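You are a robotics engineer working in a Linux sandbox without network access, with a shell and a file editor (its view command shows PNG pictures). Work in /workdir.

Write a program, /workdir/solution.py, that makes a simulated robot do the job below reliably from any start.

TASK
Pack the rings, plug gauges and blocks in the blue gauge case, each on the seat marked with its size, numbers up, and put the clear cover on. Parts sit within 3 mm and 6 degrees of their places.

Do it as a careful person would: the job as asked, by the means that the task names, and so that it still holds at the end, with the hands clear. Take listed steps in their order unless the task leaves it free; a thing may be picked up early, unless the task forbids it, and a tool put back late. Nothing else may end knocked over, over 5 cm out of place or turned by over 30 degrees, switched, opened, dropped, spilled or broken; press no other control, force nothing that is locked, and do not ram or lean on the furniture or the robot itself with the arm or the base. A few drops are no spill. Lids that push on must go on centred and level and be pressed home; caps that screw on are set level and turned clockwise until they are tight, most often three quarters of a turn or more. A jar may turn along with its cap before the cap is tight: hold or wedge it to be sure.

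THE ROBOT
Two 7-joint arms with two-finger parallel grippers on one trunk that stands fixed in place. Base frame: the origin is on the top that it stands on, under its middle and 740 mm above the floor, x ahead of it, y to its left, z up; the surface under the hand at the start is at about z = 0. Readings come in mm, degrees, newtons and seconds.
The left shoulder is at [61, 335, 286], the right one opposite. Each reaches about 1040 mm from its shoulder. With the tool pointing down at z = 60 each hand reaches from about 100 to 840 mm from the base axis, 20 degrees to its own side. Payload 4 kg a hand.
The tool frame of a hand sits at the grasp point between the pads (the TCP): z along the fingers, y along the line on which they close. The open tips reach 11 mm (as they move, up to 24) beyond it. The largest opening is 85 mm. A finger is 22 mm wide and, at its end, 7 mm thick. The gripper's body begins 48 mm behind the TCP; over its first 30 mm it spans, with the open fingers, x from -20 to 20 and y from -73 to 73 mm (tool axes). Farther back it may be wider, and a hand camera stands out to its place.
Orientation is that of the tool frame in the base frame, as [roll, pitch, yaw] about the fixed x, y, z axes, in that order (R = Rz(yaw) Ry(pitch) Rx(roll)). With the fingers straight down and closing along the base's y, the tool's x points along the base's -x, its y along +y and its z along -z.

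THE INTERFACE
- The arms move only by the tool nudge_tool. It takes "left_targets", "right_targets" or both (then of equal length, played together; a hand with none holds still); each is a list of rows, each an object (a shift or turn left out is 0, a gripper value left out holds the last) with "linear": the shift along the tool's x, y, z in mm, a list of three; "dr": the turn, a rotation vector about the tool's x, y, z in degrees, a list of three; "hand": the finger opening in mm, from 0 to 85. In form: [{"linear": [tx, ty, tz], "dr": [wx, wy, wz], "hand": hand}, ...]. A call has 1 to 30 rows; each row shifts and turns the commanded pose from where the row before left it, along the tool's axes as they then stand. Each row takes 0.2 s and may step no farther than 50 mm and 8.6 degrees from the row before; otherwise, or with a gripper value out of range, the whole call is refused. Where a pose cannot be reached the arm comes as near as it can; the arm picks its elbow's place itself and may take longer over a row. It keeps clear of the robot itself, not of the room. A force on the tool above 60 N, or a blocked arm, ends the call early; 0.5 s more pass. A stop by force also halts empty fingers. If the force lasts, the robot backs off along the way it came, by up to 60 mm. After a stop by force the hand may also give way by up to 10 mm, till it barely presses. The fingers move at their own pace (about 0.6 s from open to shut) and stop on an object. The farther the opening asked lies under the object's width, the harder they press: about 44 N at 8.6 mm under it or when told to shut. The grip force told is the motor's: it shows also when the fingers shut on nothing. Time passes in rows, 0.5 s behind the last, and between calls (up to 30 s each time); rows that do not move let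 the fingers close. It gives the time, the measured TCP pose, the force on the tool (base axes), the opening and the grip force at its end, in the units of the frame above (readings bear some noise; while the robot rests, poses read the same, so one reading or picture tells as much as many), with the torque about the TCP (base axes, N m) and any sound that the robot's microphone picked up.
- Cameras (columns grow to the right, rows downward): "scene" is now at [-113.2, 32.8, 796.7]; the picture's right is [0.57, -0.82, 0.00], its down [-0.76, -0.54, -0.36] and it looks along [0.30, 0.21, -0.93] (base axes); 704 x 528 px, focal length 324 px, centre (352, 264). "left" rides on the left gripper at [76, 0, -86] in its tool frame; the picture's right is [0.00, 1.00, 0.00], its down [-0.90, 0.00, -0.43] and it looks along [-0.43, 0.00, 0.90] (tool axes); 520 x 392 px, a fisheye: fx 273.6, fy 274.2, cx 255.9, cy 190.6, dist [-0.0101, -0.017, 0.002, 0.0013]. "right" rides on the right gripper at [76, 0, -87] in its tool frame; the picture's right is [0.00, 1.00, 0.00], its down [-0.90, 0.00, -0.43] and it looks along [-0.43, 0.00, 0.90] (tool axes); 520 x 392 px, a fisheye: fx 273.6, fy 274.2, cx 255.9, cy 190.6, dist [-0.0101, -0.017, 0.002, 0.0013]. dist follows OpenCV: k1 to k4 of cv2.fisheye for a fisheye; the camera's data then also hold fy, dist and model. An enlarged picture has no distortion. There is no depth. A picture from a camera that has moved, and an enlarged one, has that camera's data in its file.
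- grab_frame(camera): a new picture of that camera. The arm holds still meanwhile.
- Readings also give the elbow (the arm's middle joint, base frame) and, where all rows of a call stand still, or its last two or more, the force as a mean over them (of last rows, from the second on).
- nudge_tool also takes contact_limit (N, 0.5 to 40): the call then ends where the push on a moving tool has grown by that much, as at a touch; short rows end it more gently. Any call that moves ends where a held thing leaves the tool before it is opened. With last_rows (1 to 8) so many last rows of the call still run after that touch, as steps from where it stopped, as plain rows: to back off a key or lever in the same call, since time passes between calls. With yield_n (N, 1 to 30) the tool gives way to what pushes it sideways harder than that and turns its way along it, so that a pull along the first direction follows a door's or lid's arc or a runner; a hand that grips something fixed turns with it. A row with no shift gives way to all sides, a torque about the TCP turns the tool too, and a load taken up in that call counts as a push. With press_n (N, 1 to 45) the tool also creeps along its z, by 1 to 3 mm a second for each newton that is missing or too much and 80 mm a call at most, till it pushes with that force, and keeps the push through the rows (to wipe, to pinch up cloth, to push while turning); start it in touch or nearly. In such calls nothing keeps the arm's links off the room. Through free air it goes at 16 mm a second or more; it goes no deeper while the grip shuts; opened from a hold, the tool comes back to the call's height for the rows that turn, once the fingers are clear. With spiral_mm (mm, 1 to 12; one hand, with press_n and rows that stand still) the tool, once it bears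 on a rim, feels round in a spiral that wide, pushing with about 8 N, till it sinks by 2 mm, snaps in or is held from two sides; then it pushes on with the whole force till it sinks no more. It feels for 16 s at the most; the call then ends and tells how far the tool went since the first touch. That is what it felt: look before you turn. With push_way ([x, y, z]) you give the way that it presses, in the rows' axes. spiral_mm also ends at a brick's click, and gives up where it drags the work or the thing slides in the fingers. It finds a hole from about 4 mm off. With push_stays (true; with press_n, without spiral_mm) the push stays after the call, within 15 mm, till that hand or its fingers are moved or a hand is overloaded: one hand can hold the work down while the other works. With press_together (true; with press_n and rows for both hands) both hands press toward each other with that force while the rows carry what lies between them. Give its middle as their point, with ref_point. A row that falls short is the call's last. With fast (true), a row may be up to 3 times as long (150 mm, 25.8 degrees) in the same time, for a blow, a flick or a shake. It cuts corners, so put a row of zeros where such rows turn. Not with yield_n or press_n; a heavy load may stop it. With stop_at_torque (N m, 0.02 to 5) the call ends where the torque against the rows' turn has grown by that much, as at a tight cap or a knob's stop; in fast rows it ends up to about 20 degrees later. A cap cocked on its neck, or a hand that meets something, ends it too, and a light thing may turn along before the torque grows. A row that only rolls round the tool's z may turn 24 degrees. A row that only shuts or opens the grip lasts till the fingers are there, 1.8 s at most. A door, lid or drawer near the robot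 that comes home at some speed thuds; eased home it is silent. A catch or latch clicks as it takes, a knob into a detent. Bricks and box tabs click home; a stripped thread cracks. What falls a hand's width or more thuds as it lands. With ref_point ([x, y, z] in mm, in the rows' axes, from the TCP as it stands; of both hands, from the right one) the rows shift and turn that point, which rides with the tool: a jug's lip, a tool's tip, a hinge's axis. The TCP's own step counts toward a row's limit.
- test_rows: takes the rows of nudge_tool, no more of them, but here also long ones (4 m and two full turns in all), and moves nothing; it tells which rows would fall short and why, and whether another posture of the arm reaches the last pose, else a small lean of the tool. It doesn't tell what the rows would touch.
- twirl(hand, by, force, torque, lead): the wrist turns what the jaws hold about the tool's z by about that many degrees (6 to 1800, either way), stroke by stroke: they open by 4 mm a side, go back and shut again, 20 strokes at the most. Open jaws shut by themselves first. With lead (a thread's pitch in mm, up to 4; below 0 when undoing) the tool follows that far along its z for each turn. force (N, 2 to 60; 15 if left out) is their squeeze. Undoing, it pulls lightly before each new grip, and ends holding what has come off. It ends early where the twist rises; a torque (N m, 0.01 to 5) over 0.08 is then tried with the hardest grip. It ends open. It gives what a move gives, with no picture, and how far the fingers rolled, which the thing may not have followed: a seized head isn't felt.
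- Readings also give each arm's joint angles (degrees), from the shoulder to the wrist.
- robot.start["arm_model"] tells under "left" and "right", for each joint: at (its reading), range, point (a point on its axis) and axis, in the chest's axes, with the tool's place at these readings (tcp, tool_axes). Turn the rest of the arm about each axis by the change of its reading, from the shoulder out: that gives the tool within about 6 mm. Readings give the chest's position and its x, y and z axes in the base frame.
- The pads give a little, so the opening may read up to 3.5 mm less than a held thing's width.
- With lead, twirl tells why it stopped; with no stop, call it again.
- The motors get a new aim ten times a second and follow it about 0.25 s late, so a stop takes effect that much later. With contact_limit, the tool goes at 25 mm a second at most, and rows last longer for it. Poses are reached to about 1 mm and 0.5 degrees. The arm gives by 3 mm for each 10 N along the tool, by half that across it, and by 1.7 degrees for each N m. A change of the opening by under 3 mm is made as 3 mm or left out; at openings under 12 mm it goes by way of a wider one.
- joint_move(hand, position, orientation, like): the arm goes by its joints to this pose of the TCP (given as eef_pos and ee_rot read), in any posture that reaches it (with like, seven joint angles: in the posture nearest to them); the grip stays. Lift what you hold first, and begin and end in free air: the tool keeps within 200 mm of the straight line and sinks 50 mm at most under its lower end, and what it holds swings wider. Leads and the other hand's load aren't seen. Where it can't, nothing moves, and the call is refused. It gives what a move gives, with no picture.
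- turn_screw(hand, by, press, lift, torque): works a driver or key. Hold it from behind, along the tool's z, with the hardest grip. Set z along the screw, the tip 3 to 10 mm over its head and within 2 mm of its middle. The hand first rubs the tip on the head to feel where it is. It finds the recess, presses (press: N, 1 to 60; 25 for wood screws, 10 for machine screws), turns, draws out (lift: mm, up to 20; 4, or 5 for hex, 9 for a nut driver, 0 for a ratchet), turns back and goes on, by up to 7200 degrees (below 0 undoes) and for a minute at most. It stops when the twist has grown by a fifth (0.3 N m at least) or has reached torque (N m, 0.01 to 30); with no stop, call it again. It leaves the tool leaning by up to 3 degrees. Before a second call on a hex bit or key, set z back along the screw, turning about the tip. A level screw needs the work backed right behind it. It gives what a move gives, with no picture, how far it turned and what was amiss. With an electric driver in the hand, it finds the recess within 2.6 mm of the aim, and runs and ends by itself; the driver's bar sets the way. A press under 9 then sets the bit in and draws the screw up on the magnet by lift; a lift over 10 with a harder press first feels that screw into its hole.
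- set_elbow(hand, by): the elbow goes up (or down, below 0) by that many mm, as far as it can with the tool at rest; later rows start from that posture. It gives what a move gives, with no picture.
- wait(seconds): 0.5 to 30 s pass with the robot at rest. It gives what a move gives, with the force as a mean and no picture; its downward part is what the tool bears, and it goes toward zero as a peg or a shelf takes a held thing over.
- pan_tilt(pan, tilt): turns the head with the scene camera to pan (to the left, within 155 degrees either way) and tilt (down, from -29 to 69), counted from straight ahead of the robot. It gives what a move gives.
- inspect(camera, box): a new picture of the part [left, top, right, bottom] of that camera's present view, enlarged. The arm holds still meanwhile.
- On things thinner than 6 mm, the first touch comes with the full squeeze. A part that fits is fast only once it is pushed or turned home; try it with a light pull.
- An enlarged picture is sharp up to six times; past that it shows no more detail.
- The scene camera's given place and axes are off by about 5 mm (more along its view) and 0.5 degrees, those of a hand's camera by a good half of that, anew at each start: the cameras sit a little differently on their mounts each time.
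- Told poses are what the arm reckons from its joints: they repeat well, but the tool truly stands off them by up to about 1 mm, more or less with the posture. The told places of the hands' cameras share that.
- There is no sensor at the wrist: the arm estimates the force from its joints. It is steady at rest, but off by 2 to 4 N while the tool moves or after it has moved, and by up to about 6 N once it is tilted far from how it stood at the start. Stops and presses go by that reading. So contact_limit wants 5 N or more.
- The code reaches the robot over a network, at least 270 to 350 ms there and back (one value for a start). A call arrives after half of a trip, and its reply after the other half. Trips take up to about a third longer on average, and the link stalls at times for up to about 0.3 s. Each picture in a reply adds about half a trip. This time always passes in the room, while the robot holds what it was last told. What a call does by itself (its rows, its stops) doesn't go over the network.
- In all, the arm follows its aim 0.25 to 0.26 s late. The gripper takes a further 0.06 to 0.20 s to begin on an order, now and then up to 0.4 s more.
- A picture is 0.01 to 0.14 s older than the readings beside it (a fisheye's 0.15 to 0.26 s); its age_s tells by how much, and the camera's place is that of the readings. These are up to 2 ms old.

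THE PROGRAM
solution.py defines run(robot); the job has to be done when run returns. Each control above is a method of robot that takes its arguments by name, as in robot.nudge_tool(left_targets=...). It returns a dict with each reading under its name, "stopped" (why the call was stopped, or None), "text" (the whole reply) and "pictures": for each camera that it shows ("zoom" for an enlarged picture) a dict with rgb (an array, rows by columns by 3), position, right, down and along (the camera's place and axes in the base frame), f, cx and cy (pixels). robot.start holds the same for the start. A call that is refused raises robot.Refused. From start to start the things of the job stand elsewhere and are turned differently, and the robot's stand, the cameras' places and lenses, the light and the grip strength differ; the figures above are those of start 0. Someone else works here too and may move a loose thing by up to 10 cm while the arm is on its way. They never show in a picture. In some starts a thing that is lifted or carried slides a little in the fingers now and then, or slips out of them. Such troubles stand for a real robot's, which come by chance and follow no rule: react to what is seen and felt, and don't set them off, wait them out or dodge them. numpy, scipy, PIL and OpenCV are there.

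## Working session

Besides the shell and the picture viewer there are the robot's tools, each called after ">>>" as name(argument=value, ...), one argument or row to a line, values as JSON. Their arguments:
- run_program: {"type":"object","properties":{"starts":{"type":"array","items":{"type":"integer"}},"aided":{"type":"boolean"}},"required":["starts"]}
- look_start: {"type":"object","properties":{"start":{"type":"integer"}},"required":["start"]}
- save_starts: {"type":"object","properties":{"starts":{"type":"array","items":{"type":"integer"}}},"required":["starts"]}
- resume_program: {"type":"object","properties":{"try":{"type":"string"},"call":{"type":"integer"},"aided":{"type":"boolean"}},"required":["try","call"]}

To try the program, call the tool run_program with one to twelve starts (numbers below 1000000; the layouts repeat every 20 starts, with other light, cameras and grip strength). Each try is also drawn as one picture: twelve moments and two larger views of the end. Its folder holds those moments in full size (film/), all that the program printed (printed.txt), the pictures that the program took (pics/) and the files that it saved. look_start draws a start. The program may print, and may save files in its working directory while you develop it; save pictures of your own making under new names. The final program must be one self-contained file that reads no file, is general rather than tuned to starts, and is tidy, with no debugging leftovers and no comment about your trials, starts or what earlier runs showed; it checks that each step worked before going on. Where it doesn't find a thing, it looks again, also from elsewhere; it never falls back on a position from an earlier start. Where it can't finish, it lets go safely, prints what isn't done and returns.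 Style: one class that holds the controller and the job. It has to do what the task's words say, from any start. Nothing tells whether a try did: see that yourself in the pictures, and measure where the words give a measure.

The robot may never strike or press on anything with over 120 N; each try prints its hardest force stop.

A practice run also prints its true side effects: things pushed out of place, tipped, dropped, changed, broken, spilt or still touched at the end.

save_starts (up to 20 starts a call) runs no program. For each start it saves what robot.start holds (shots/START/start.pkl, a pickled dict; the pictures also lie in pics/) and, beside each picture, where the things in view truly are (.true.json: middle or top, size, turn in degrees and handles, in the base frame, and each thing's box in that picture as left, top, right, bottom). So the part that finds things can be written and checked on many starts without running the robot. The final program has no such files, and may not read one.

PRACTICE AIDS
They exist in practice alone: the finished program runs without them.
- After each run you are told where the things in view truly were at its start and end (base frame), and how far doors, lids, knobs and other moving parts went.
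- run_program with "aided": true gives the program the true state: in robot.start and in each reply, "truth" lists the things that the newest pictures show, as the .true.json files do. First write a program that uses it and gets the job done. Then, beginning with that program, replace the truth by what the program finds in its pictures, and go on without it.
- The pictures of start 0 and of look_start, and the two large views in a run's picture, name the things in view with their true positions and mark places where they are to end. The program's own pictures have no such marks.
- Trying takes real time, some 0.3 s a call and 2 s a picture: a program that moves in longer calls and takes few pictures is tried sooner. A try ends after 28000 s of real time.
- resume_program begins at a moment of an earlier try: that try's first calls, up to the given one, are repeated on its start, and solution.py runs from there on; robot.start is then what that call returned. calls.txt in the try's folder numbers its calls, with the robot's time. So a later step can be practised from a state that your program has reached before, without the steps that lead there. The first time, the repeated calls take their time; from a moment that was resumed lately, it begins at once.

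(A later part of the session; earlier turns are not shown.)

```bash
cd /workdir && grep -B14 "SETBACK the cover does not sit" runs/021_start{68,74}/dev.txt -h | cut -c1-170; grep -B45 "SETBACK the plug does not go" runs/021_start72/dev.txt | grep -v "locate_case" | cut -c1-170
```

```text
[281 380s]   fit shows_seated ring s0.97 n90 labels 0 moved [0.3, -0.6, -0.2] r[-0.0, -0.0, -0.1]
[281 380s]   fit shows_seated ring s0.95 n90 labels 0 moved [0.1, 0.5, 0.1] r[0.0, -0.0, -0.2]
[281 380s]   fit shows_seated ring s0.95 n90 labels 0 moved [0.4, -0.4, 0.3] r[0.0, -0.0, 0.1]
[281 380s] == cover None loose [146. 547.   0.]
[286 384s]   fit follow cover s0.86 n186 labels 0 moved [0.0, 0.0, 0.5] r[0.0, -0.0, -0.0]
[288 384s] lined up cover None left tilt 15>15 w18 to 0 cost 1.2 direct True [148.5 548.5   0. ] TRUE-EST [-0.5, -0.5, 0.0] tilt 0 (est 0.0) dyaw -0.3 [-55.   6.  -6. 114
[290 388s]   fit take cover s0.81 n147 labels 0 moved [-0.7, 0.2, -0.0] r[-0.0, 0.0, -0.0]
[297 400s]   held s0.74 n91 w18.0 d [ 0.2 -0.2 -0.2] [-0.1  0.1 -0.1] TRUE-EST [0.1, 1.2, -0.5] tilt 0 (est 0.2) dyaw -0.3
[297 400s]   fit locate_case case s0.91 n66 labels 6 moved [-0.0, 0.1, 0.0] r[0.0, -0.0, 0.0]
[300 404s]   held s0.69 n84 w18.0 d [-0.3 -0.2  0.6] [ 0.  -0.3  0.1] TRUE-EST [-0.3, 1.6, -0.2] tilt 0 (est 0.2) dyaw -0.3
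[300 404s]   fit locate_case case s0.92 n50 labels 4 moved [0.0, 0.0, -0.2] r[0.0, -0.0, 0.1]
[302 408s]   stopped: in row 9 (left hand): the force on the tool changed by as much [285.6 300.8 122. ]
[302 408s]   inserted; foot-seat [ 1.  -0.2 -0.3] seat shift [-0.1 -0.   0. ] F [-0.3, -1.3, -4.0]
[305 411s]   fit shows_seated cover s0.98 n90 labels 0 moved [3.0, -0.6, -0.6] r[0.0, 0.0, -0.1]
[305 411s] SETBACK the cover does not sit in its seat
--
[279 376s] == cover None loose [ 188. -545.    0.]
[290 399s] calibrated right [-0.9, 1.7, -6.2] r[-0.2, -0.1, -0.0] case [264.0, -250.5, 0.0] r[-0.0, -0.0, -90.1] [12, 14, 17, 20]
[292 399s]   test: right hand would fall short: row 1 (row 1: joint 6, 7 at its end (1 is at the shoulder); short by 9.0 mm and 14.0 degrees; another posture of the arm r
[295 404s]   fit follow cover s0.81 n186 labels 0 moved [-0.0, -0.0, 0.9] r[0.0, 0.0, 0.0]
[297 404s]   test: right hand would fall short: row 1 (row 1: joint 4 at its end (1 is at the shoulder); short by 214.0 mm and 83.0 degrees; another posture of the arm re
[297 404s] lined up cover None right tilt 15>15 w18 to 0 cost 1.1 direct True [ 183.9 -545.4    0. ] TRUE-EST [2.1, 0.4, 0.0] tilt 0 (est 0.0) dyaw -0.3 [-84.   6.  -2. 1
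[299 408s]   fit take cover s0.81 n154 labels 0 moved [-0.0, -0.1, 0.0] r[0.0, -0.0, -0.0]
[307 424s]   held s0.67 n85 w18.2 d [ 0.  -0.3  0.3] [-0.2 -0.  -0.1] TRUE-EST [0.5, -1.5, 0.3] tilt 0 (est 0.1) dyaw -0.0
[307 424s]   fit locate_case case s0.90 n64 labels 5 moved [-0.2, 0.8, -0.0] r[0.0, -0.0, -0.1]
[310 428s]   held s0.70 n79 w18.2 d [-0.6 -0.4  0.3] [ 0.2 -0.4  0.1] TRUE-EST [0.2, -1.2, 0.5] tilt 0 (est 0.6) dyaw 0.2
[310 428s]   fit locate_case case s0.92 n52 labels 5 moved [-0.2, -0.2, -0.5] r[0.0, -0.0, 0.1]
[312 432s]   stopped: in row 9 (right hand): the force on the tool changed by as muc [ 265.2 -249.4  121.7]
[312 432s]   inserted; foot-seat [-0.2 -0.2 -0. ] seat shift [0.5 0.4 0. ] F [-0.9, 1.7, -3.7]
[315 435s]   fit shows_seated cover s0.98 n90 labels 0 moved [3.2, -0.5, -0.6] r[0.0, 0.0, -0.1]
[315 435s] SETBACK the cover does not sit in its seat
[78 115s] == PIN block 55 suspect [220. 294.  49.]
[87 133s]   lies s0.98 n270 lean 0 bottom 29.4
[90 136s]   fit ink block 0.64
[90 136s]   number True lean 0
[90 136s]   PINNED block 55 packed s0.98 n270 [220. 295.  29.] TRUE-EST [0.1, 0.9, -0.4] tilt 0 (est 0.0) dyaw -0.4
[90 136s] == plug None loose [ -1. 288.   0.]
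[91 136s]   test: left hand would fall short: row 1 (row 1: joint 7 at its end (1 is at the shoulder); short by 229.0 mm and 106.0 degrees; another posture of the arm rea
[92 136s]   raised 18
[92 136s]   raised 32
[96 150s]   fit follow plug s0.95 n90 labels 0 moved [1.0, -0.0, -0.0] r[0.0, -0.0, 0.0]
[97 150s]   read 12
[99 150s]   test: left hand would fall short: row 1 (row 1: the arm would meet the robot's body; short by 206.0 mm and 63.0 degrees; another posture of the arm reaches th
[99 150s] lined up plug 12 left tilt 45>45 w17 to 0 cost 3.2 direct True [ -0.6 288.3   0. ] TRUE-EST [0.6, -0.3, 0.0] tilt 0 (est 0.0) [120.  42. -44. 111.  16.  83. -26
[101 155s]   fit take plug s0.88 n90 labels 0 moved [1.2, -0.4, -0.0] r[-0.0, -0.0, 0.0]
[106 162s]   test: left hand would fall short: row 2, 3, 4, 5 (row 2: the arm would meet the robot's body; short by 53.0 mm and 6.0 degrees; another posture of the arm re
[107 162s]   test: left hand would fall short: row 2, 3, 4, 5 (row 2: the arm would meet the robot's body; short by 56.0 mm and 7.0 degrees; another posture of the arm re
[107 162s]   raised 18
[111 171s]   held s0.47 n40 w16.9 d [-0.1  0.  -0.2] [ 0. -0. -0.] TRUE-EST [0.3, 0.0, -0.1] tilt 0 (est 0.4)
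[114 175s]   held s0.66 n40 w16.9 d [-2.9  0.1  2.2] [ 0.  -5.2 -0. ] TRUE-EST [-0.2, -0.6, 0.2] tilt 0 (est 4.9)
[115 177s]   TRUE SLIDE [-0.2 -0.4  0.5  5. ] w 16.9 [167.0, 172.0, 70.0] 5 -137.0 tool [167. 163.  96.]
[116 178s]   stopped: in row 4 (left hand): the force on the tool changed by as much [166.7 163.8  92.8]
[118 180s]   held s0.61 n40 w16.9 d [0.3 0.3 0.2] [ 0. -0. -0.] TRUE-EST [0.4, -1.0, -0.1] tilt 6 (est 0.3)
[121 183s]   held s0.71 n40 w16.9 d [ 0.  -0.4 -0.1] [ 0. -0. -0.] TRUE-EST [0.3, -0.2, 0.6] tilt 6 (est 0.1)
[123 186s]   stopped: in row 4 (left hand): the force on the tool changed by as much [167.1 164.4  92.4]
[124 188s]   TRUE SLIDE [ 0.5  0.2 -0.6  4. ] w 16.9 [167.0, 173.0, 66.0] 9 -137.0 tool [167. 165.  92.]
[124 188s]   stopped: in row 4 (left hand): the force on the tool changed by as much [166.9 165.2  92.1]
[126 190s]   held s0.64 n40 w16.9 d [-0.4  0.1 -0.6] [ 0. -0. -0.] TRUE-EST [0.4, -0.8, -0.3] tilt 9 (est 0.1)
[129 193s]   held s0.74 n40 w16.9 d [-0.1  0.1 -0.3] [-0.  0.  0.] TRUE-EST [0.5, -0.8, 0.1] tilt 9 (est 0.3)
[131 197s]   stopped: in row 4 (left hand): the force on the tool changed by as much [166.8 164.2  92.3]
[133 198s]   held s0.65 n40 w16.9 d [0.3 0.1 0.1] [ 0.  0. -0.] TRUE-EST [0.6, -1.0, -0.5] tilt 9 (est 0.2)
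[136 202s]   held s0.76 n40 w16.9 d [-0.3 -0.2 -0.4] [-0.  0.  0.] TRUE-EST [0.2, -1.1, -0.0] tilt 9 (est 0.0)
[138 205s]   stopped: in row 4 (left hand): the force on the tool changed by as much [166.9 163.5  92.3]
[140 207s]   held s0.68 n40 w16.9 d [0.3 0.1 0.2] [ 0.  0. -0.] TRUE-EST [0.1, -0.5, -0.7] tilt 9 (est 0.1)
[143 210s]   held s0.75 n40 w16.9 d [-0.3 -0.1 -0.4] [-0.  0.  0.] TRUE-EST [0.3, -0.6, -0.2] tilt 9 (est 0.1)
[145 214s]   stopped: in row 4 (left hand): the force on the tool changed by as much [167.8 164.3  92.4]
[145 214s] SETBACK the plug does not go into its seat
```

```bash
cd /workdir; ls; wc -l src/*.py; cat src/p1_model.py
```

```text
__pycache__
dev
pics
runs
shots
solution.py
src
start0
   393 src/p1_model.py
   280 src/p2_vision.py
   239 src/p3_find.py
   108 src/p4_plan.py
   919 src/p5_job.py
  1939 total
"""Pack a gauge set into its case and put the clear cover on.

The head camera gives a rough map of the table. Every grasp and insertion is then aimed with the
hand's own camera, by fitting the outlines of the known shapes to its pictures. A planner picks
the arm, the grip and the lean of the hand, so that the hand clears the robot and all other things.
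Lengths are in mm, angles in degrees, poses are 4 x 4 matrices in the base frame.
"""
from functools import lru_cache
from itertools import islice, product
from types import SimpleNamespace as Record

import cv2
import numpy as np
from numpy.linalg import inv, norm
from scipy.ndimage import gaussian_filter1d, map_coordinates
from scipy.optimize import least_squares
from scipy.spatial.transform import Rotation

HANDS = ("left", "right")
SIDE = {"left": 1, "right": -1}
WORK_AREA = (-190, 740, 760)  # least x, greatest x, greatest |y|

# The gauge set. A thing's frame lies in the middle of its foot, with z toward its number.
PARTS = ("block", "plug", "ring")
FAMILIES = (("case",), ("stand", "block"), ("ring", "cover"), ("plug",))  # kinds that share a colour
COUNT = {"case": 1, "cover": 1, "stand": 1, "block": 2, "plug": 4, "ring": 3}
HEIGHT = {"plug": 62, "ring": 16, "block": 20, "stand": 22, "cover": 102}
RING_OUTSIDE = {20: 45, 25: 50, 30: 56}
BASE_TOP, INSERT_TOP, POST_TOP, LABEL_TOP = 16, 36, 48, 37
SEATS = {  # in the case's frame: where the part's foot comes to rest
    ("block", 40): (-55, 15, 29), ("block", 55): (45, 15, 29),
    ("plug", 12): (-78, 68, 20), ("plug", 14): (-26, 68, 20),
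    ("plug", 17): (26, 68, 20), ("plug", 20): (78, 68, 20),
    ("ring", 20): (-74.1, -45, 36), ("ring", 25): (-5.3, -45, 36), ("ring", 30): (68.6, -45, 36),
}
LABELS = {  # in the case's frame: the centre of each seat's white marking, and its half length
    ("block", 40): (-54.65, -1.85, 7), ("block", 55): (45.0, -1.85, 7),
    ("plug", 12): (-78.7, 48.6, 12), ("plug", 14): (-26.65, 48.5, 12),
    ("plug", 17): (24.55, 48.7, 12), ("plug", 20): (77.7, 48.55, 12),
    ("ring", 20): (-74.3, -80.65, 13), ("ring", 25): (-5.5, -80.7, 13), ("ring", 30): (68.65, -80.7, 13),
}
TABLE_COLOUR = np.float32([143, 175, 154])  # the table's green where grey things look grey
GRIP_LINE = {  # the height that the pads' middle line passes, and the least height of the fingertips
    "plug": (46, 31), "ring": (16, 1.8), "block": (20, 8.8), "cover": (102, 79)}
ENGAGEMENT = {"plug": 16, "ring": 12, "block": 7, "cover": 20}  # how far a thing sinks into its seat
STAND_OFF, CLOSE_BY = 150, 45  # the hand looks at a thing from these distances before it grips
HOVER = 80  # and from this height above a seat
PATCH_AREA = {"plug": (70, 1400), "ring": (500, 5000), "block": (250, 3000), "cover": (450, 4500),
              "stand": (3000, 22000), "case": (9000, 90000)}  # square mm, as a camera sees them
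LEAST_SCORE = {"plug": 0.72, "ring": 0.78, "block": 0.78, "cover": 0.55, "stand": 0.82, "case": 0.75}
LEAST_MARKS = {"plug": 58, "ring": 66, "block": 70, "cover": 105, "stand": 55, "case": 62}
UNSURE = ("glimpsed", "suspect")  # the states of things that have to be measured before they are touched
LOCKED = 1e-3  # the spread of a freedom that a fit must leave alone


# ---------------------------------------------------------------- poses and solids

def changed(record, **fields):
    return Record(**{**vars(record), **fields})


def among(record, records):
    return any(record is other for other in records)


def shift(x=0.0, y=0.0, z=0.0):
    pose = np.eye(4)
    pose[:3, 3] = x, y, z
    return pose


def screw(values):
    """The pose given by a shift and a rotation vector."""
    pose = shift(*values[:3])
    pose[:3, :3] = cv2.Rodrigues(np.radians(np.asarray(values[3:], float)))[0]
    return pose


def turn(x=0.0, y=0.0, z=0.0):
    return screw([0, 0, 0, x, y, z])


def rotation_vector(pose):
    return Rotation.from_matrix(pose[..., :3, :3]).as_rotvec(degrees=True)


def apart(a, b):
    """The distance and the angle between two poses."""
    return norm(a[:3, 3] - b[:3, 3]), norm(rotation_vector(inv(a) @ b))


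def steps_along(start, poses, distance, angle):
    """The way from start through the poses, in steps no longer than that distance and angle."""
    steps = []
    for goal in poses:
        way, spin = goal[:3, 3] - start[:3, 3], rotation_vector(inv(start) @ goal)
        count = int(max(norm(way) / distance, norm(spin) / angle)) + 1
        steps += [shift(*way * k / count) @ start @ turn(*spin * k / count) for k in range(1, count + 1)]
        start = goal
    return steps


def rows_of(start, poses, opening=None):
    moves = [inv(a) @ b for a, b in zip([start] + poses, poses)]
    grip = {} if opening is None else {"hand": float(opening)}
    return [{"linear": move[:3, 3].tolist(), "dr": rotation_vector(move).tolist(), **grip} for move in moves]


def apply(pose, points):
    return np.asarray(points, float) @ np.swapaxes(pose[..., :3, :3], -1, -2) + pose[..., None, :3, 3]


def point_of(pose, x=0.0, y=0.0, z=0.0):
    return (pose @ [x, y, z, 1])[:3]


def unit(vectors):
    return vectors / (norm(vectors, axis=-1, keepdims=True) + 1e-12)


def heading(pose):
    return np.degrees(np.arctan2(pose[1, 0], pose[0, 0]))


def lean(pose):
    """The angle between a pose's z and straight up."""
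    return np.degrees(np.arccos(np.clip(pose[..., 2, 2], -1, 1)))


def pointing_down(yaw, tilt):
    """A tool that points down, tilted about the line on which its fingers close."""
    return turn(z=yaw) @ turn(y=180 + tilt)


def box(x0, x1, y0, y1, z0, z1):
    low, high = np.array([x0, y0, z0], float), np.array([x1, y1, z1], float)
    return Record(pose=shift(*(low + high) / 2), half=abs(high - low) / 2, round=False)


def cylinder(radius, z0, z1, x=0, y=0):
    return Record(pose=shift(x, y, (z0 + z1) / 2), half=np.array([radius, radius, abs(z1 - z0) / 2]), round=True)


def rod(a, b, radius):
    a, b = np.asarray(a, float), np.asarray(b, float)
    pose = shift(*(a + b) / 2)
    pose[:3, :3] = Rotation.align_vectors([b - a], [[0, 0, 1]])[0].as_matrix()
    return Record(pose=pose, half=np.array([radius, radius, norm(b - a) / 2]), round=True)


def placed(pose, solids, grow=0.0):
    return [Record(pose=pose @ s.pose, half=s.half + grow, round=s.round) for s in solids]


def circle(radius, z, count=36):
    angles = np.arange(count) * 2 * np.pi / count
    return np.c_[radius * np.cos(angles), radius * np.sin(angles), np.full(count, z)]


def rectangle(x, y, z):
    return np.array([[x, y, z], [-x, y, z], [-x, -y, z], [x, -y, z]], float)


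def surface(solids):
    """Points spread over the solids' surfaces, closer together on the slim ones."""
    points = []
    for s in solids:
        spacing = np.clip(1.3 * s.half.min(), 8, 18)
        steps = [np.linspace(-h, h, int(np.ceil(2 * h / spacing)) + 1) for h in s.half]
        if s.round:
            local = np.vstack([circle(s.half[0], z, int(2 * np.pi * s.half[0] / spacing) + 3) for z in steps[2]])
        else:
            local = np.stack(np.meshgrid(*steps), -1).reshape(-1, 3)
            local = local[(abs(local) >= s.half - 1e-6).any(1)]
        points.append(apply(s.pose, local))
    return np.vstack(points)


def clearance(points, solids, most=60.0):
    """The distance of each point from the nearest solid: below 0 inside it, and no more than most."""
    flat = points.reshape(-1, 3)
    gaps = np.full(len(flat), most)
    low, high = flat.min(0), flat.max(0)
    for s in solids:
        centre, span = s.pose[:3, 3], abs(s.pose[:3, :3]) @ s.half + most
        if (centre - span > high).any() or (centre + span < low).any():
            continue
        near = np.flatnonzero((abs(flat - centre) < span).all(1))
        local = abs((flat[near] - centre) @ s.pose[:3, :3])
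        if s.round:
            local[:, 0], local[:, 1] = np.hypot(local[:, 0], local[:, 1]), -1e6
        local -= s.half
        gaps[near] = np.minimum(gaps[near], norm(np.maximum(local, 0), axis=1) + np.minimum(local.max(1), 0))
    return gaps.reshape(points.shape[:-1])


def hidden(eye, points, solids):
    """Which of the points have one of the solids between them and the eye."""
    result = np.zeros(len(points), bool)
    for s in solids:
        start = (eye - s.pose[:3, 3]) @ s.pose[:3, :3]
        way = (points - eye) @ s.pose[:3, :3] + 1e-9
        a, b = (-s.half - start) / way, (s.half - start) / way
        enter, leave = np.minimum(a, b).max(1), np.maximum(a, b).min(1)
        if s.round:
            square = (way[:, :2] ** 2).sum(1)
            middle = -(way[:, :2] @ start[:2]) / square
            spread = middle ** 2 - (start[:2] @ start[:2] - s.half[0] ** 2) / square
            root = np.sqrt(np.maximum(spread, 0))
            enter, leave = np.maximum(enter, middle - root), np.minimum(leave, middle + root)
        result |= np.maximum(enter, 0) < np.minimum(leave, 1)
    return result


# ---------------------------------------------------------------- the shapes of the things

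def in_work_area(points):
    return (points[:, 0] > WORK_AREA[0]) & (points[:, 0] < WORK_AREA[1]) & (abs(points[:, 1]) < WORK_AREA[2])


def grip_width(kind, size):
    return {"plug": max(17, size or 0), "ring": RING_OUTSIDE.get(size), "block": 20, "cover": 18}[kind]


@lru_cache(maxsize=None)
def solids_of(kind, size=None):
    if kind == "plug":
        return [cylinder((size or 17) / 2, 0, 26), cylinder(grip_width(kind, size) / 2, 26, 62)]
    if kind == "ring":
        return [cylinder(RING_OUTSIDE[size] / 2, 0, 16)]
    if kind == "block":
        return [box(-size / 2, size / 2, -10, 10, 0, 20)]
    if kind == "stand":
        return [box(-105, 105, -25, 25, 0, 22)]
    if kind == "cover":
        return [box(-115, 115, -95, 95, 0, 76), box(-35, 35, -9, 9, 76, 102)]
    posts = [cylinder(size / 2, 0, POST_TOP, x, y) for (part, size), (x, y, _) in SEATS.items() if part == "ring"]
    return [box(-118, 118, -98, 98, 0, BASE_TOP), box(-109, 109, -89, 89, 0, INSERT_TOP)] + posts


@lru_cache(maxsize=None)
def corners_of(kind, size=None):
    if kind == "plug":
        radius = grip_width(kind, size) / 2
        return np.vstack([circle(radius - inset, z) for inset, z in ((0, 28.4), (0, 61.5), (0.5, 62))])
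    if kind == "ring":
        radius = RING_OUTSIDE[size] / 2
        return np.vstack([circle(radius - inset, z) for inset, z in ((0.7, 0), (0, 0.7), (0, 15.3), (0.7, 16))])
    if kind == "block":
        return np.vstack([rectangle(size / 2, 10, z) for z in (0, 20)])
    if kind == "stand":
        return rectangle(105, 25, 22)
    if kind == "cover":
        return np.vstack([rectangle(32, 6, 102)] + [rectangle(x, y, z) for x, y in ((32, 9), (35, 6)) for z in (77, 99)])
    return np.vstack([rectangle(109.8, 89.8, z) for z in (BASE_TOP, INSERT_TOP)])


def outline_of(thing):
    """The corners of the convex piece of a thing that stands out by its colour; of a block, the face that is up."""
    corners, up = corners_of(thing.kind, thing.size), thing.pose[2, :3]
    if thing.kind == "block":
        axis = abs(up).argmax()
        return corners[(corners[:, axis] - corners[:, axis].mean()) * up[axis] > 0]
    return corners


def middle_of(thing):
    return apply(thing.pose, outline_of(thing)).mean(0)


def distance_across(a, b):
    """How far apart two things are, seen from above."""
    return norm((middle_of(a) - middle_of(b))[:2])


def skin_of(thing):
    """Points spread over a thing, in its own frame."""
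    return surface(solids_of(thing.kind, thing.size))


def bottom_of(thing):
    return apply(thing.pose, np.vstack([skin_of(thing), outline_of(thing)]))[:, 2].min()


def stands_on_table(thing):
    return lean(thing.pose) < 1 and thing.pose[2, 3] < 5


def new_thing(kind, size, pose, state="loose"):
    """A thing is "loose" (upright on the table), "glimpsed" (a mere patch of its colour), "suspect" (it may not
    lie as noted), "measured" (its pose is known from several sides, however it lies) or "packed"."""
    return Record(kind=kind, size=size, pose=pose, state=state, doubt=20, setbacks=0)


def turnovers(thing):
    """The poses in which a part has the same outline but its number elsewhere, the most upright first."""
    centre = shift(z=corners_of(thing.kind, thing.size)[:, 2].max() - {"plug": 16.8, "ring": 8, "block": 10}[thing.kind])
    angles = range(0, 360, 90 if thing.kind == "block" else 180)
    return sorted((thing.pose @ centre @ turn(x=angle) @ inv(centre) for angle in angles), key=lean)


def fingertip(opening):
    """How far the fingertips reach beyond the TCP."""
    return 56 * np.sqrt(1 - (opening / 112 - 0.108) ** 2) - 31.7


def finger_solids(opening):
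    tip, y = fingertip(opening), opening / 2
    solids = [box(-20, 20, -44, 44, -100, -48)]
    for s in (1, -1):
        solids += [box(-11, 11, s * y, s * (y + 7), tip - 38, tip),
                   box(-11, 11, s * (y + 7), s * (y + 14), tip - 38, tip - 6),
                   box(-15, 15, s * y, s * (y + 31), tip - 58, tip - 38),
                   box(-19, 19, s * 0.4 * y, s * (58 + 0.35 * y), -92, tip - 58)]
    return solids


@lru_cache(maxsize=None)
def finger_points(opening):
    return surface(finger_solids(opening))


WRIST = [cylinder(39, -190, -95), box(66, 101, -17, 17, -116, -82), box(35, 75, -8, 8, -126, -102),
         box(-54, -20, -18, 18, -121, -82), box(20, 82, -48, 48, -185, -138)]
TRUNK = [cylinder(51, 0, 48), cylinder(38, 48, 84), box(-118, 79, -28, 28, 82, 104),
         rod((0, 0, 100), (-185, 0, 860), 24), cylinder(48, 0, 340, 60, 330), cylinder(48, 0, 340, 60, -330)]
WRIST_POINTS = surface(WRIST)
TABLE = box(-400, 1200, -1200, 1200, -100, 0)


# ---------------------------------------------------------------- the arms' kinematics

def arm_of(start, hand):
    model, chest = start["arm_model"][hand], np.array(start["chest position"])
    tool = shift(*chest + model["tcp"])
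    tool[:3, :3] = Rotation.from_matrix(np.transpose(model["tool_axes"])).as_matrix()
    return Record(at=np.array(model["at"]), range=np.array(model["range"]), points=chest + model["point"],
                  axes=unit(np.array(model["axis"])), tool=tool)


def forward(arm, joints):
    """For rows of joint angles: the tool's poses, and the joints' points and axes."""
    angles = np.radians(joints - arm.at)
    chain = np.tile(np.eye(4), (len(joints), 1, 1))
    points, axes = np.empty((len(joints), 7, 3)), np.empty((len(joints), 7, 3))
    for j, (point, axis) in enumerate(zip(arm.points, arm.axes)):
        points[:, j], axes[:, j] = chain[:, :3, :3] @ point + chain[:, :3, 3], chain[:, :3, :3] @ axis
        cross = np.cross(np.eye(3), axis)
        step = np.tile(np.eye(4), (len(joints), 1, 1))
        sine, cosine = np.sin(angles[:, j, None, None]), np.cos(angles[:, j, None, None])
        step[:, :3, :3] += sine * cross + (1 - cosine) * (cross @ cross)
        step[:, :3, 3] = point - step[:, :3, :3] @ point
        chain = chain @ step
    return chain @ arm.tool, points, axes


def inverse(arm, tools, joints, rounds):
    """Joint angles near the given ones that reach the tool poses, and whether they do."""
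    for _ in range(rounds):
        now, points, axes = forward(arm, joints)
        twist = np.radians(rotation_vector(tools[:, :3, :3] @ now[:, :3, :3].transpose(0, 2, 1)))
        error = np.c_[(tools[:, :3, 3] - now[:, :3, 3]) / 300, twist]
        rates = np.concatenate([np.cross(axes, now[:, None, :3, 3] - points) / 300, axes], 2)
        step = rates @ np.linalg.solve(rates.transpose(0, 2, 1) @ rates + 2e-3 * np.eye(6), error[..., None])
        step = np.degrees(step[..., 0])
        joints = joints + step / np.maximum(1, abs(step).max(1, keepdims=True) / 25)
    return joints, norm(error, axis=1) < 0.01


def posture(arm, tools, swivel):
    """Elbow-up joint angles for the tool poses, with the elbow swung aside by about swivel."""
    wrist = apply(tools, [[0, 0, -310]])[:, 0] - arm.points[0]
    joints = np.tile([0.0, 25, swivel, 95, 0, 60, 0], (len(tools), 1))
    joints[:, 0] = arm.axes[0, 2] * np.degrees(np.arctan2(wrist[:, 1], wrist[:, 0])) + swivel
    now, _, axes = forward(arm, joints)
    joints[:, 6] = (rotation_vector(tools[:, :3, :3] @ now[:, :3, :3].transpose(0, 2, 1)) * axes[:, 6]).sum(1)
    joints, reached = inverse(arm, tools, joints, 12)
    return (joints + 180) % 360 - 180, reached


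def strain(arm, joints):
    """A cost for joints near their ends, a stretched elbow or a straight wrist; infinite past them."""
    room = np.minimum(joints - arm.range[:, 0], arm.range[:, 1] - joints)
    room[:, 3] = np.minimum(3 * (arm.range[3, 1] - joints[:, 3]), joints[:, 3] - 12)
    room[:, 5] = np.minimum(2 * room[:, 5], joints[:, 5])
    return np.where(room.min(1) < 7, np.inf, (np.maximum(0, 1 - room / 35) ** 2).sum(1) * 3)


def links(arm, joints):
    """Rods that stand for an arm from its shoulder to its hand."""
    (tool,), (points,), (axes,) = forward(arm, np.array([joints], float))
    return [rod(points[1] - 75 * axes[1], points[1] + 75 * axes[1], 52), rod(points[1], points[3], 75),
            rod(points[3], points[5], 55), rod(points[5], point_of(tool, z=-50), 45)]
```

```bash
cd /workdir; cat src/p2_vision.py
```

```text
# ---------------------------------------------------------------- pictures

def view_of(picture, mount, gain):
    """A picture with its camera's model, and with colours balanced on the table (or else by gain)."""
    rgb = picture["rgb"].astype(np.float32)
    some = rgb[::4, ::4].reshape(-1, 3)
    table = some[(some[:, 1] ** 2 > 1.2 * some[:, 0] * some[:, 2]) & (some.min(1) > 45) & (some.argmax(1) > 0)]
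    if len(table) > 0.08 * len(some):
        gain = TABLE_COLOUR / np.median(table, 0)
    pose = shift(*picture["position"])
    pose[:3, :3] = Rotation.from_matrix(np.c_[picture["right"], picture["down"], picture["along"]]).as_matrix()
    return Record(rgb=rgb * gain, gain=gain, told=pose, pose=pose @ mount, dist=picture.get("dist"),
                  focal=np.array([picture["f"], picture.get("fy", picture["f"])]),
                  centre=np.array([picture["cx"], picture["cy"]]) - 0.6, tones={},
                  fingers=[], screens=[], lookalikes=[])


def project(view, points):
    x, y, z = ((points - view.pose[:3, 3]) @ view.pose[:3, :3]).T
    if view.dist is None:
        scale = 1 / np.maximum(z, 1e-3)
    else:
        radius = np.hypot(x, y) + 1e-9
        angle = np.minimum(np.arctan2(radius, z), 1.4)
        scale = angle * np.polyval([*view.dist[::-1], 1], angle ** 2) / radius
    return np.c_[x * scale, y * scale] * view.focal + view.centre


def on_level(view, pixels, z):
    """The points at height z that the pixels show."""
    flat = (np.atleast_2d(pixels) - view.centre) / view.focal
    rays = np.c_[flat, np.ones(len(flat))]
    if view.dist is not None:
        angle = radius = norm(flat, axis=1) + 1e-9
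        for _ in range(4):
            angle = radius / np.polyval([*view.dist[::-1], 1], angle ** 2)
        rays = np.c_[flat * (np.sin(angle) / radius)[:, None], np.cos(angle)]
    rays = rays @ view.pose[:3, :3].T
    return view.pose[:3, 3] + rays * ((z - view.pose[2, 3]) / np.minimum(rays[:, 2], -1e-3))[:, None]


def in_frame(view, pixels, margin=3):
    inside = ((pixels > margin) & (pixels < np.array(view.rgb.shape[1::-1]) - 1 - margin)).all(1)
    if view.dist is not None:
        inside &= norm((pixels - view.centre) / view.focal, axis=1) < 0.97
    return inside


def pixel_size(view, point):
    return norm(point - view.pose[:3, 3]) / view.focal[0]


def sample(image, pixels):
    return map_coordinates(image, [pixels[..., 1], pixels[..., 0]], order=1, mode="nearest")


def tone(view, name):
    """A picture of one value in which a kind of thing is brighter than what lies round it."""
    if name not in view.tones:
        red, green, blue = cv2.split(view.rgb)
        image = {"red": lambda: red - np.maximum(green, 45), "grey": lambda: red - 0.8 * green,
                 "blue": lambda: blue - green, "dark": lambda: 0.75 * red - np.maximum(green, blue),
                 "pale": lambda: np.minimum(red, blue), "print": lambda: np.minimum(red, green)}[name]()
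        view.tones[name] = cv2.GaussianBlur(image, (0, 0), 0.6)
    return view.tones[name]


def colour_mask(view, kind):
    red, green, blue = cv2.split(cv2.GaussianBlur(view.rgb, (0, 0), 0.7))
    brightest = np.maximum(np.maximum(red, green), blue)
    if kind == "table":
        return (red < 0.92 * green) & (red > 0.65 * green) & (blue < 0.95 * green)
    if kind == "plug":
        return (red > 1.4 * green) & (green < 1.25 * blue + 6) & (red > 45)
    if kind == "case":
        return (blue > 1.2 * green) & (blue > 1.5 * red)
    if kind in ("ring", "cover"):
        return (brightest < np.where(red > 0.89 * green, 112, 66)) & (blue < 1.25 * red + 4) & (red < 1.25 * blue + 4)
    return (red > 0.915 * green) & (red < 1.15 * green) & (abs(blue - green) < 0.13 * green) & (green > 85)


def patch(view, pose, half_x, half_y, step, name):
    """A tone on the pose's xy plane round its origin, and the plane's coordinates of those values."""
    x, y = np.meshgrid(np.arange(-half_x, half_x + 1e-6, step), np.arange(-half_y, half_y + 1e-6, step))
    pixels = project(view, apply(pose, np.c_[x.ravel(), y.ravel(), np.zeros(x.size)]))
    return sample(tone(view, name), pixels).reshape(x.shape), x, y


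def inkiness(view, thing):
    """How strongly print shows on the face of a ring or block where its number belongs."""
    face = thing.pose @ shift(z=HEIGHT[thing.kind])
    if unit(view.pose[:3, 3] - face[:3, 3]) @ face[:3, 2] < 0.25:
        return 0.0
    if thing.kind == "ring":
        radius = RING_OUTSIDE[thing.size] / 2
        values, x, y = patch(view, face, radius, radius, 0.5, "print")
        within = (np.hypot(x, y) > thing.size / 2 + 2) & (np.hypot(x, y) < radius - 2)
    else:
        values, x, y = patch(view, face, 14, 7.5, 0.5, "print")
        within = (abs(x) < 9) & (abs(y) < 6)
    within &= in_sight(view, apply(face, np.c_[x.ravel(), y.ravel(), np.zeros(x.size)]), grow=1).reshape(x.shape)
    ground = cv2.morphologyEx(values, cv2.MORPH_OPEN if thing.kind == "ring" else cv2.MORPH_CLOSE, np.ones((11, 11)))
    strokes = np.sort((abs(values - ground) / (np.maximum(values, ground) + 25) * within).ravel())
    return strokes[-100:].mean()


def glyphs(view, pose, half_x, half_y, radius=np.inf):
    """White print round the pose's origin, brought to a standard size and turn; None if there is none."""
    values, x, y = patch(view, pose, half_x, half_y, half_x / 80, "print")
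    within = np.hypot(x, y) < radius
    ground, peak = np.percentile(values[within], [30, 97])
    if peak - ground < 30:
        return None
    ink = np.clip((values - ground) / (peak - ground) - 0.25, 0, 0.6) * within
    spots = np.argwhere(ink > 0)[:, ::-1]
    weights = ink[ink > 0]
    spreads, axes = np.linalg.eigh(np.cov(spots.T, aweights=weights))
    along = axes[:, 1]
    u, v = np.meshgrid(np.linspace(-2.1, 2.1, 72), np.linspace(-2.3, 2.3, 28))
    grid = (np.average(spots, 0, weights) + u[..., None] * along * np.sqrt(spreads[1])
            + v[..., None] * [-along[1], along[0]] * np.sqrt(spreads[0]))
    text = cv2.GaussianBlur(sample(ink, grid), (0, 0), 1.2)
    return (text - text.mean()) / norm(text - text.mean())


# ---------------------------------------------------------------- fitting shapes to pictures
# A mark is a row: a point of the thing (3), a direction in the picture (2), how far along that
# direction the point was seen (1) and a weight (1), which is 0 if it was sought and not found.

def seek(view, image, points, pixels, normals, reach, least, ridge=0.0):
    """Marks where the image falls off along the normals, or where it has a ridge of that half width."""
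    wing = max(1.5, 2 * np.max(ridge))
    steps = np.arange(-np.ceil(reach + wing), np.ceil(reach + wing) + 0.1, 0.5)

    def line(offset):
        along = steps + np.reshape(offset, (-1, 1))
        return sample(image, pixels[:, None] + along[..., None] * normals[:, None])

    if np.any(ridge):
        strength = gaussian_filter1d(line(0) - np.maximum(line(-2 * ridge), line(2 * ridge)), 1.5, axis=1)
    else:
        strength = line(-1.2) - line(1.2)
    peaks = (strength >= np.roll(strength, 1, 1)) & (strength >= np.roll(strength, -1, 1)) & (abs(steps) <= reach)
    liking = np.where(peaks, np.minimum(strength, 4 * least) + 0.1 * strength, 0) * np.exp(-(steps / reach) ** 2)
    rows, best = np.arange(len(points)), liking.argmax(1).clip(1, len(steps) - 2)
    before, top, after = (strength[rows, best + k] for k in (-1, 0, 1))
    found = steps[best] + 0.25 * np.clip((after - before) / np.maximum(2 * top - before - after, 1e-6), -1, 1)
    return np.c_[points, normals, (pixels * normals).sum(1) + found, (top > least) & peaks[rows, best]]


def in_sight(view, points, grow=0.0, margin=3):
    """Which of the points the view shows, with its own fingers taken as so much thicker."""
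    screens = placed(np.eye(4), view.fingers, grow) + view.screens
    return in_frame(view, project(view, points), margin) & ~hidden(view.pose[:3, 3], points, screens)


def seen_against(view, points, solids):
    eye = view.pose[:3, 3]
    return hidden(eye, eye + 4 * (points - eye), placed(np.eye(4), solids, 1.5))


def outline_marks(view, thing, pose, reach):
    """Marks along the silhouette of the thing's outline."""
    corners = outline_of(thing)
    rays = unit(apply(pose, corners) - view.pose[:3, 3])
    ahead = unit(rays.mean(0))
    right = unit(np.cross(view.pose[:3, 1], ahead))
    flat = rays @ np.c_[right, np.cross(ahead, right)] / np.maximum(rays @ ahead, 0.02)[:, None]
    order = cv2.convexHull(np.float32(flat * 1000), returnPoints=False).ravel()
    loop = corners[np.r_[order, order[0]]]
    length = np.r_[0, np.cumsum(norm(np.diff(loop, axis=0), axis=1))]
    stations = (np.arange(90) + 0.5) * length[-1] / 90
    points, onward = (np.stack([np.interp(stations + d, length, axis) for axis in loop.T], 1) for d in (0, 0.05))
    world = apply(pose, points)
    ends = (thing.kind == "plug") & (abs(points[:, 2] - 45) > 16.4)
    bright = ends | (thing.kind == "block")  # these stand out even against the fingers
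    shown = in_sight(view, world, -1) & (bright | ~seen_against(view, world, view.fingers))
    shown &= ~seen_against(view, world, view.lookalikes)
    if thing.kind == "ring" and pose[2, 3] < 70 and pixel_size(view, pose[:3, 3]) < 0.55:
        shown &= points[:, 2] > 8  # held just over the case, a ring's wall mirrors its blue
    points, onward = points[shown], onward[shown]
    pixels = project(view, apply(pose, points))
    tangents = unit(project(view, apply(pose, onward)) - pixels)
    name, least = {"plug": ("red", 14), "ring": ("dark", 7), "cover": ("dark", 7), "case": ("blue", 12),
                   "stand": ("pale", 10), "block": ("grey", 4)}[thing.kind]
    marks = seek(view, tone(view, name), points, pixels, tangents[:, ::-1] * [1, -1], reach, least)
    if thing.kind == "block" and len(marks):  # the pads bulge over the edges that they press on
        marks[:, 5] += (clearance(apply(pose, points), view.fingers) < 2) * 0.3 / pixel_size(view, pose[:3, 3])
    return marks


def rim_marks(view, pose, reach):
    """Marks along the pale band round the cover's foot: from overhead its top shows, from elsewhere its side."""
    overhead = norm((view.pose - pose)[:2, 3]) < 160
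    corners = rectangle(112.2, 91.7, 9) if overhead else rectangle(113, 93, 4.5)
    shares = np.linspace(0.06, 0.94, 24)[:, None]
    points = np.vstack([a + shares * (b - a) for a, b in zip(corners, np.roll(corners, 1, 0))])
    ways = np.repeat(unit(np.roll(corners, 1, 0) - corners), len(shares), 0)
    shown = in_sight(view, apply(pose, points), grow=4)
    points, ways = points[shown], ways[shown]
    if not len(points):
        return np.zeros((0, 7))
    world = apply(pose, points)
    pixels = project(view, world)
    normals = unit(project(view, apply(pose, points + ways)) - pixels)[:, ::-1] * [1, -1]
    half_width = np.maximum(1, 2.2 * view.focal[0] / norm(world - view.pose[:3, 3], axis=1))
    return seek(view, tone(view, "pale"), points, pixels, normals, reach, 4, half_width)


def label_marks(view, pose):
    """Two marks for the centre of each seat's marking that is wholly in sight."""
    marks = []
    for x, y, half in LABELS.values():
        label = pose @ shift(x, y, LABEL_TOP)
        border = np.vstack([rectangle(half + 1, 6, 0), rectangle(half / 2, 6, 0), rectangle(0, 6, 0)])
        if not in_sight(view, apply(label, border), grow=1.5).all() or pixel_size(view, point_of(label)) > 1.3:
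            continue
        for _ in range(3):
            values, u, v = patch(view, label, half + 2.5, 7, 0.25, "print")
            ink = np.clip(values - np.percentile(values, 25) - 15, 0, None) + 1e-6
            label = label @ shift(np.average(u, weights=ink), np.average(v, weights=ink))
        spread = np.sqrt(np.average(u ** 2, weights=ink)) / half
        edge = np.r_[ink[0], ink[-1], ink[:, 0], ink[:, -1]].max() / ink.max()
        if ink.max() > 50 and edge < 0.25 and 0.44 < spread < 0.6:
            column, row = project(view, point_of(label)[None])[0]
            marks += [[x, y, LABEL_TOP, 1, 0, column, 8], [x, y, LABEL_TOP, 0, 1, row, 8]]
    return np.reshape(marks, (-1, 7))


def labels_seen(case):
    """How many of the seats' markings the fit of the case has found."""
    return (case.marks[0][:, 6] > 1).sum() // 2


def marks_of(view, thing, pose, reach):
    marks = outline_marks(view, thing, pose, reach)
    if thing.kind == "cover" and abs(pose[2, 3] - BASE_TOP) > 5:  # once it is on, the insert hides its rim
        marks[:, 6] *= 0.1
        return np.vstack([marks, rim_marks(view, pose, reach)])
    if thing.kind == "case" and reach * pixel_size(view, pose[:3, 3]) < 3.5:
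        return np.vstack([marks, label_marks(view, pose)])
    return marks


def misses(view, marks, pose):
    return (project(view, apply(pose, marks[:, :3])) * marks[:, 3:5]).sum(1) - marks[:, 5]


def fit(views, thing, spread, reach, axes=np.eye(4)):
    """The thing moved so that it matches the views, with the share of its marks that agree as its score.

    spread tells how far it may shift along and turn about the given axes, and reach how far off it may be."""
    middle = middle_of(thing)
    pivot = shift(*middle)
    pivot[:3, :3] = axes[:3, :3]
    start, prior, change = inv(pivot) @ thing.pose, 1 / np.square(spread), np.zeros(6)
    sizes = [pixel_size(view, middle) for view in views]

    def errors(values):
        pose = pivot @ screw(values) @ start
        return np.concatenate([misses(view, m, pose) for view, m in zip(views, marks)])

    for share in (1, 0.6, 0.3, 0.15, 0):
        reaches = [max(2.5, share * reach / size) for size in sizes]
        marks = [marks_of(view, thing, pivot @ screw(change) @ start, r) for view, r in zip(views, reaches)]
        weights = np.concatenate([m[:, 6] for m in marks])
        soft = np.concatenate([np.full(len(m), r / 4) for m, r in zip(marks, reaches)])
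        error = errors(change)
        rates = np.stack([(errors(change + 0.01 * step) - error) / 0.01 for step in np.eye(6)], 1)
        for _ in range(4):
            weighted = rates.T * weights / (1 + (error / soft) ** 2)
            step = np.linalg.solve(weighted @ rates + np.diag(prior), weighted @ error + prior * change)
            change, error = change - step, error - rates @ step
    slack = max(0.35, 0.006 * np.ptp(outline_of(thing)))
    tolerance = np.concatenate([np.full(len(m), max(0.8, slack / size)) for m, size in zip(marks, sizes)])
    agreeing = (weights > 0) / (1 + (error / tolerance) ** 4)
    return changed(thing, pose=pivot @ screw(change) @ start, marks=marks, seen=len(error),
                   score=agreeing.sum() / max(len(error), 25))
```

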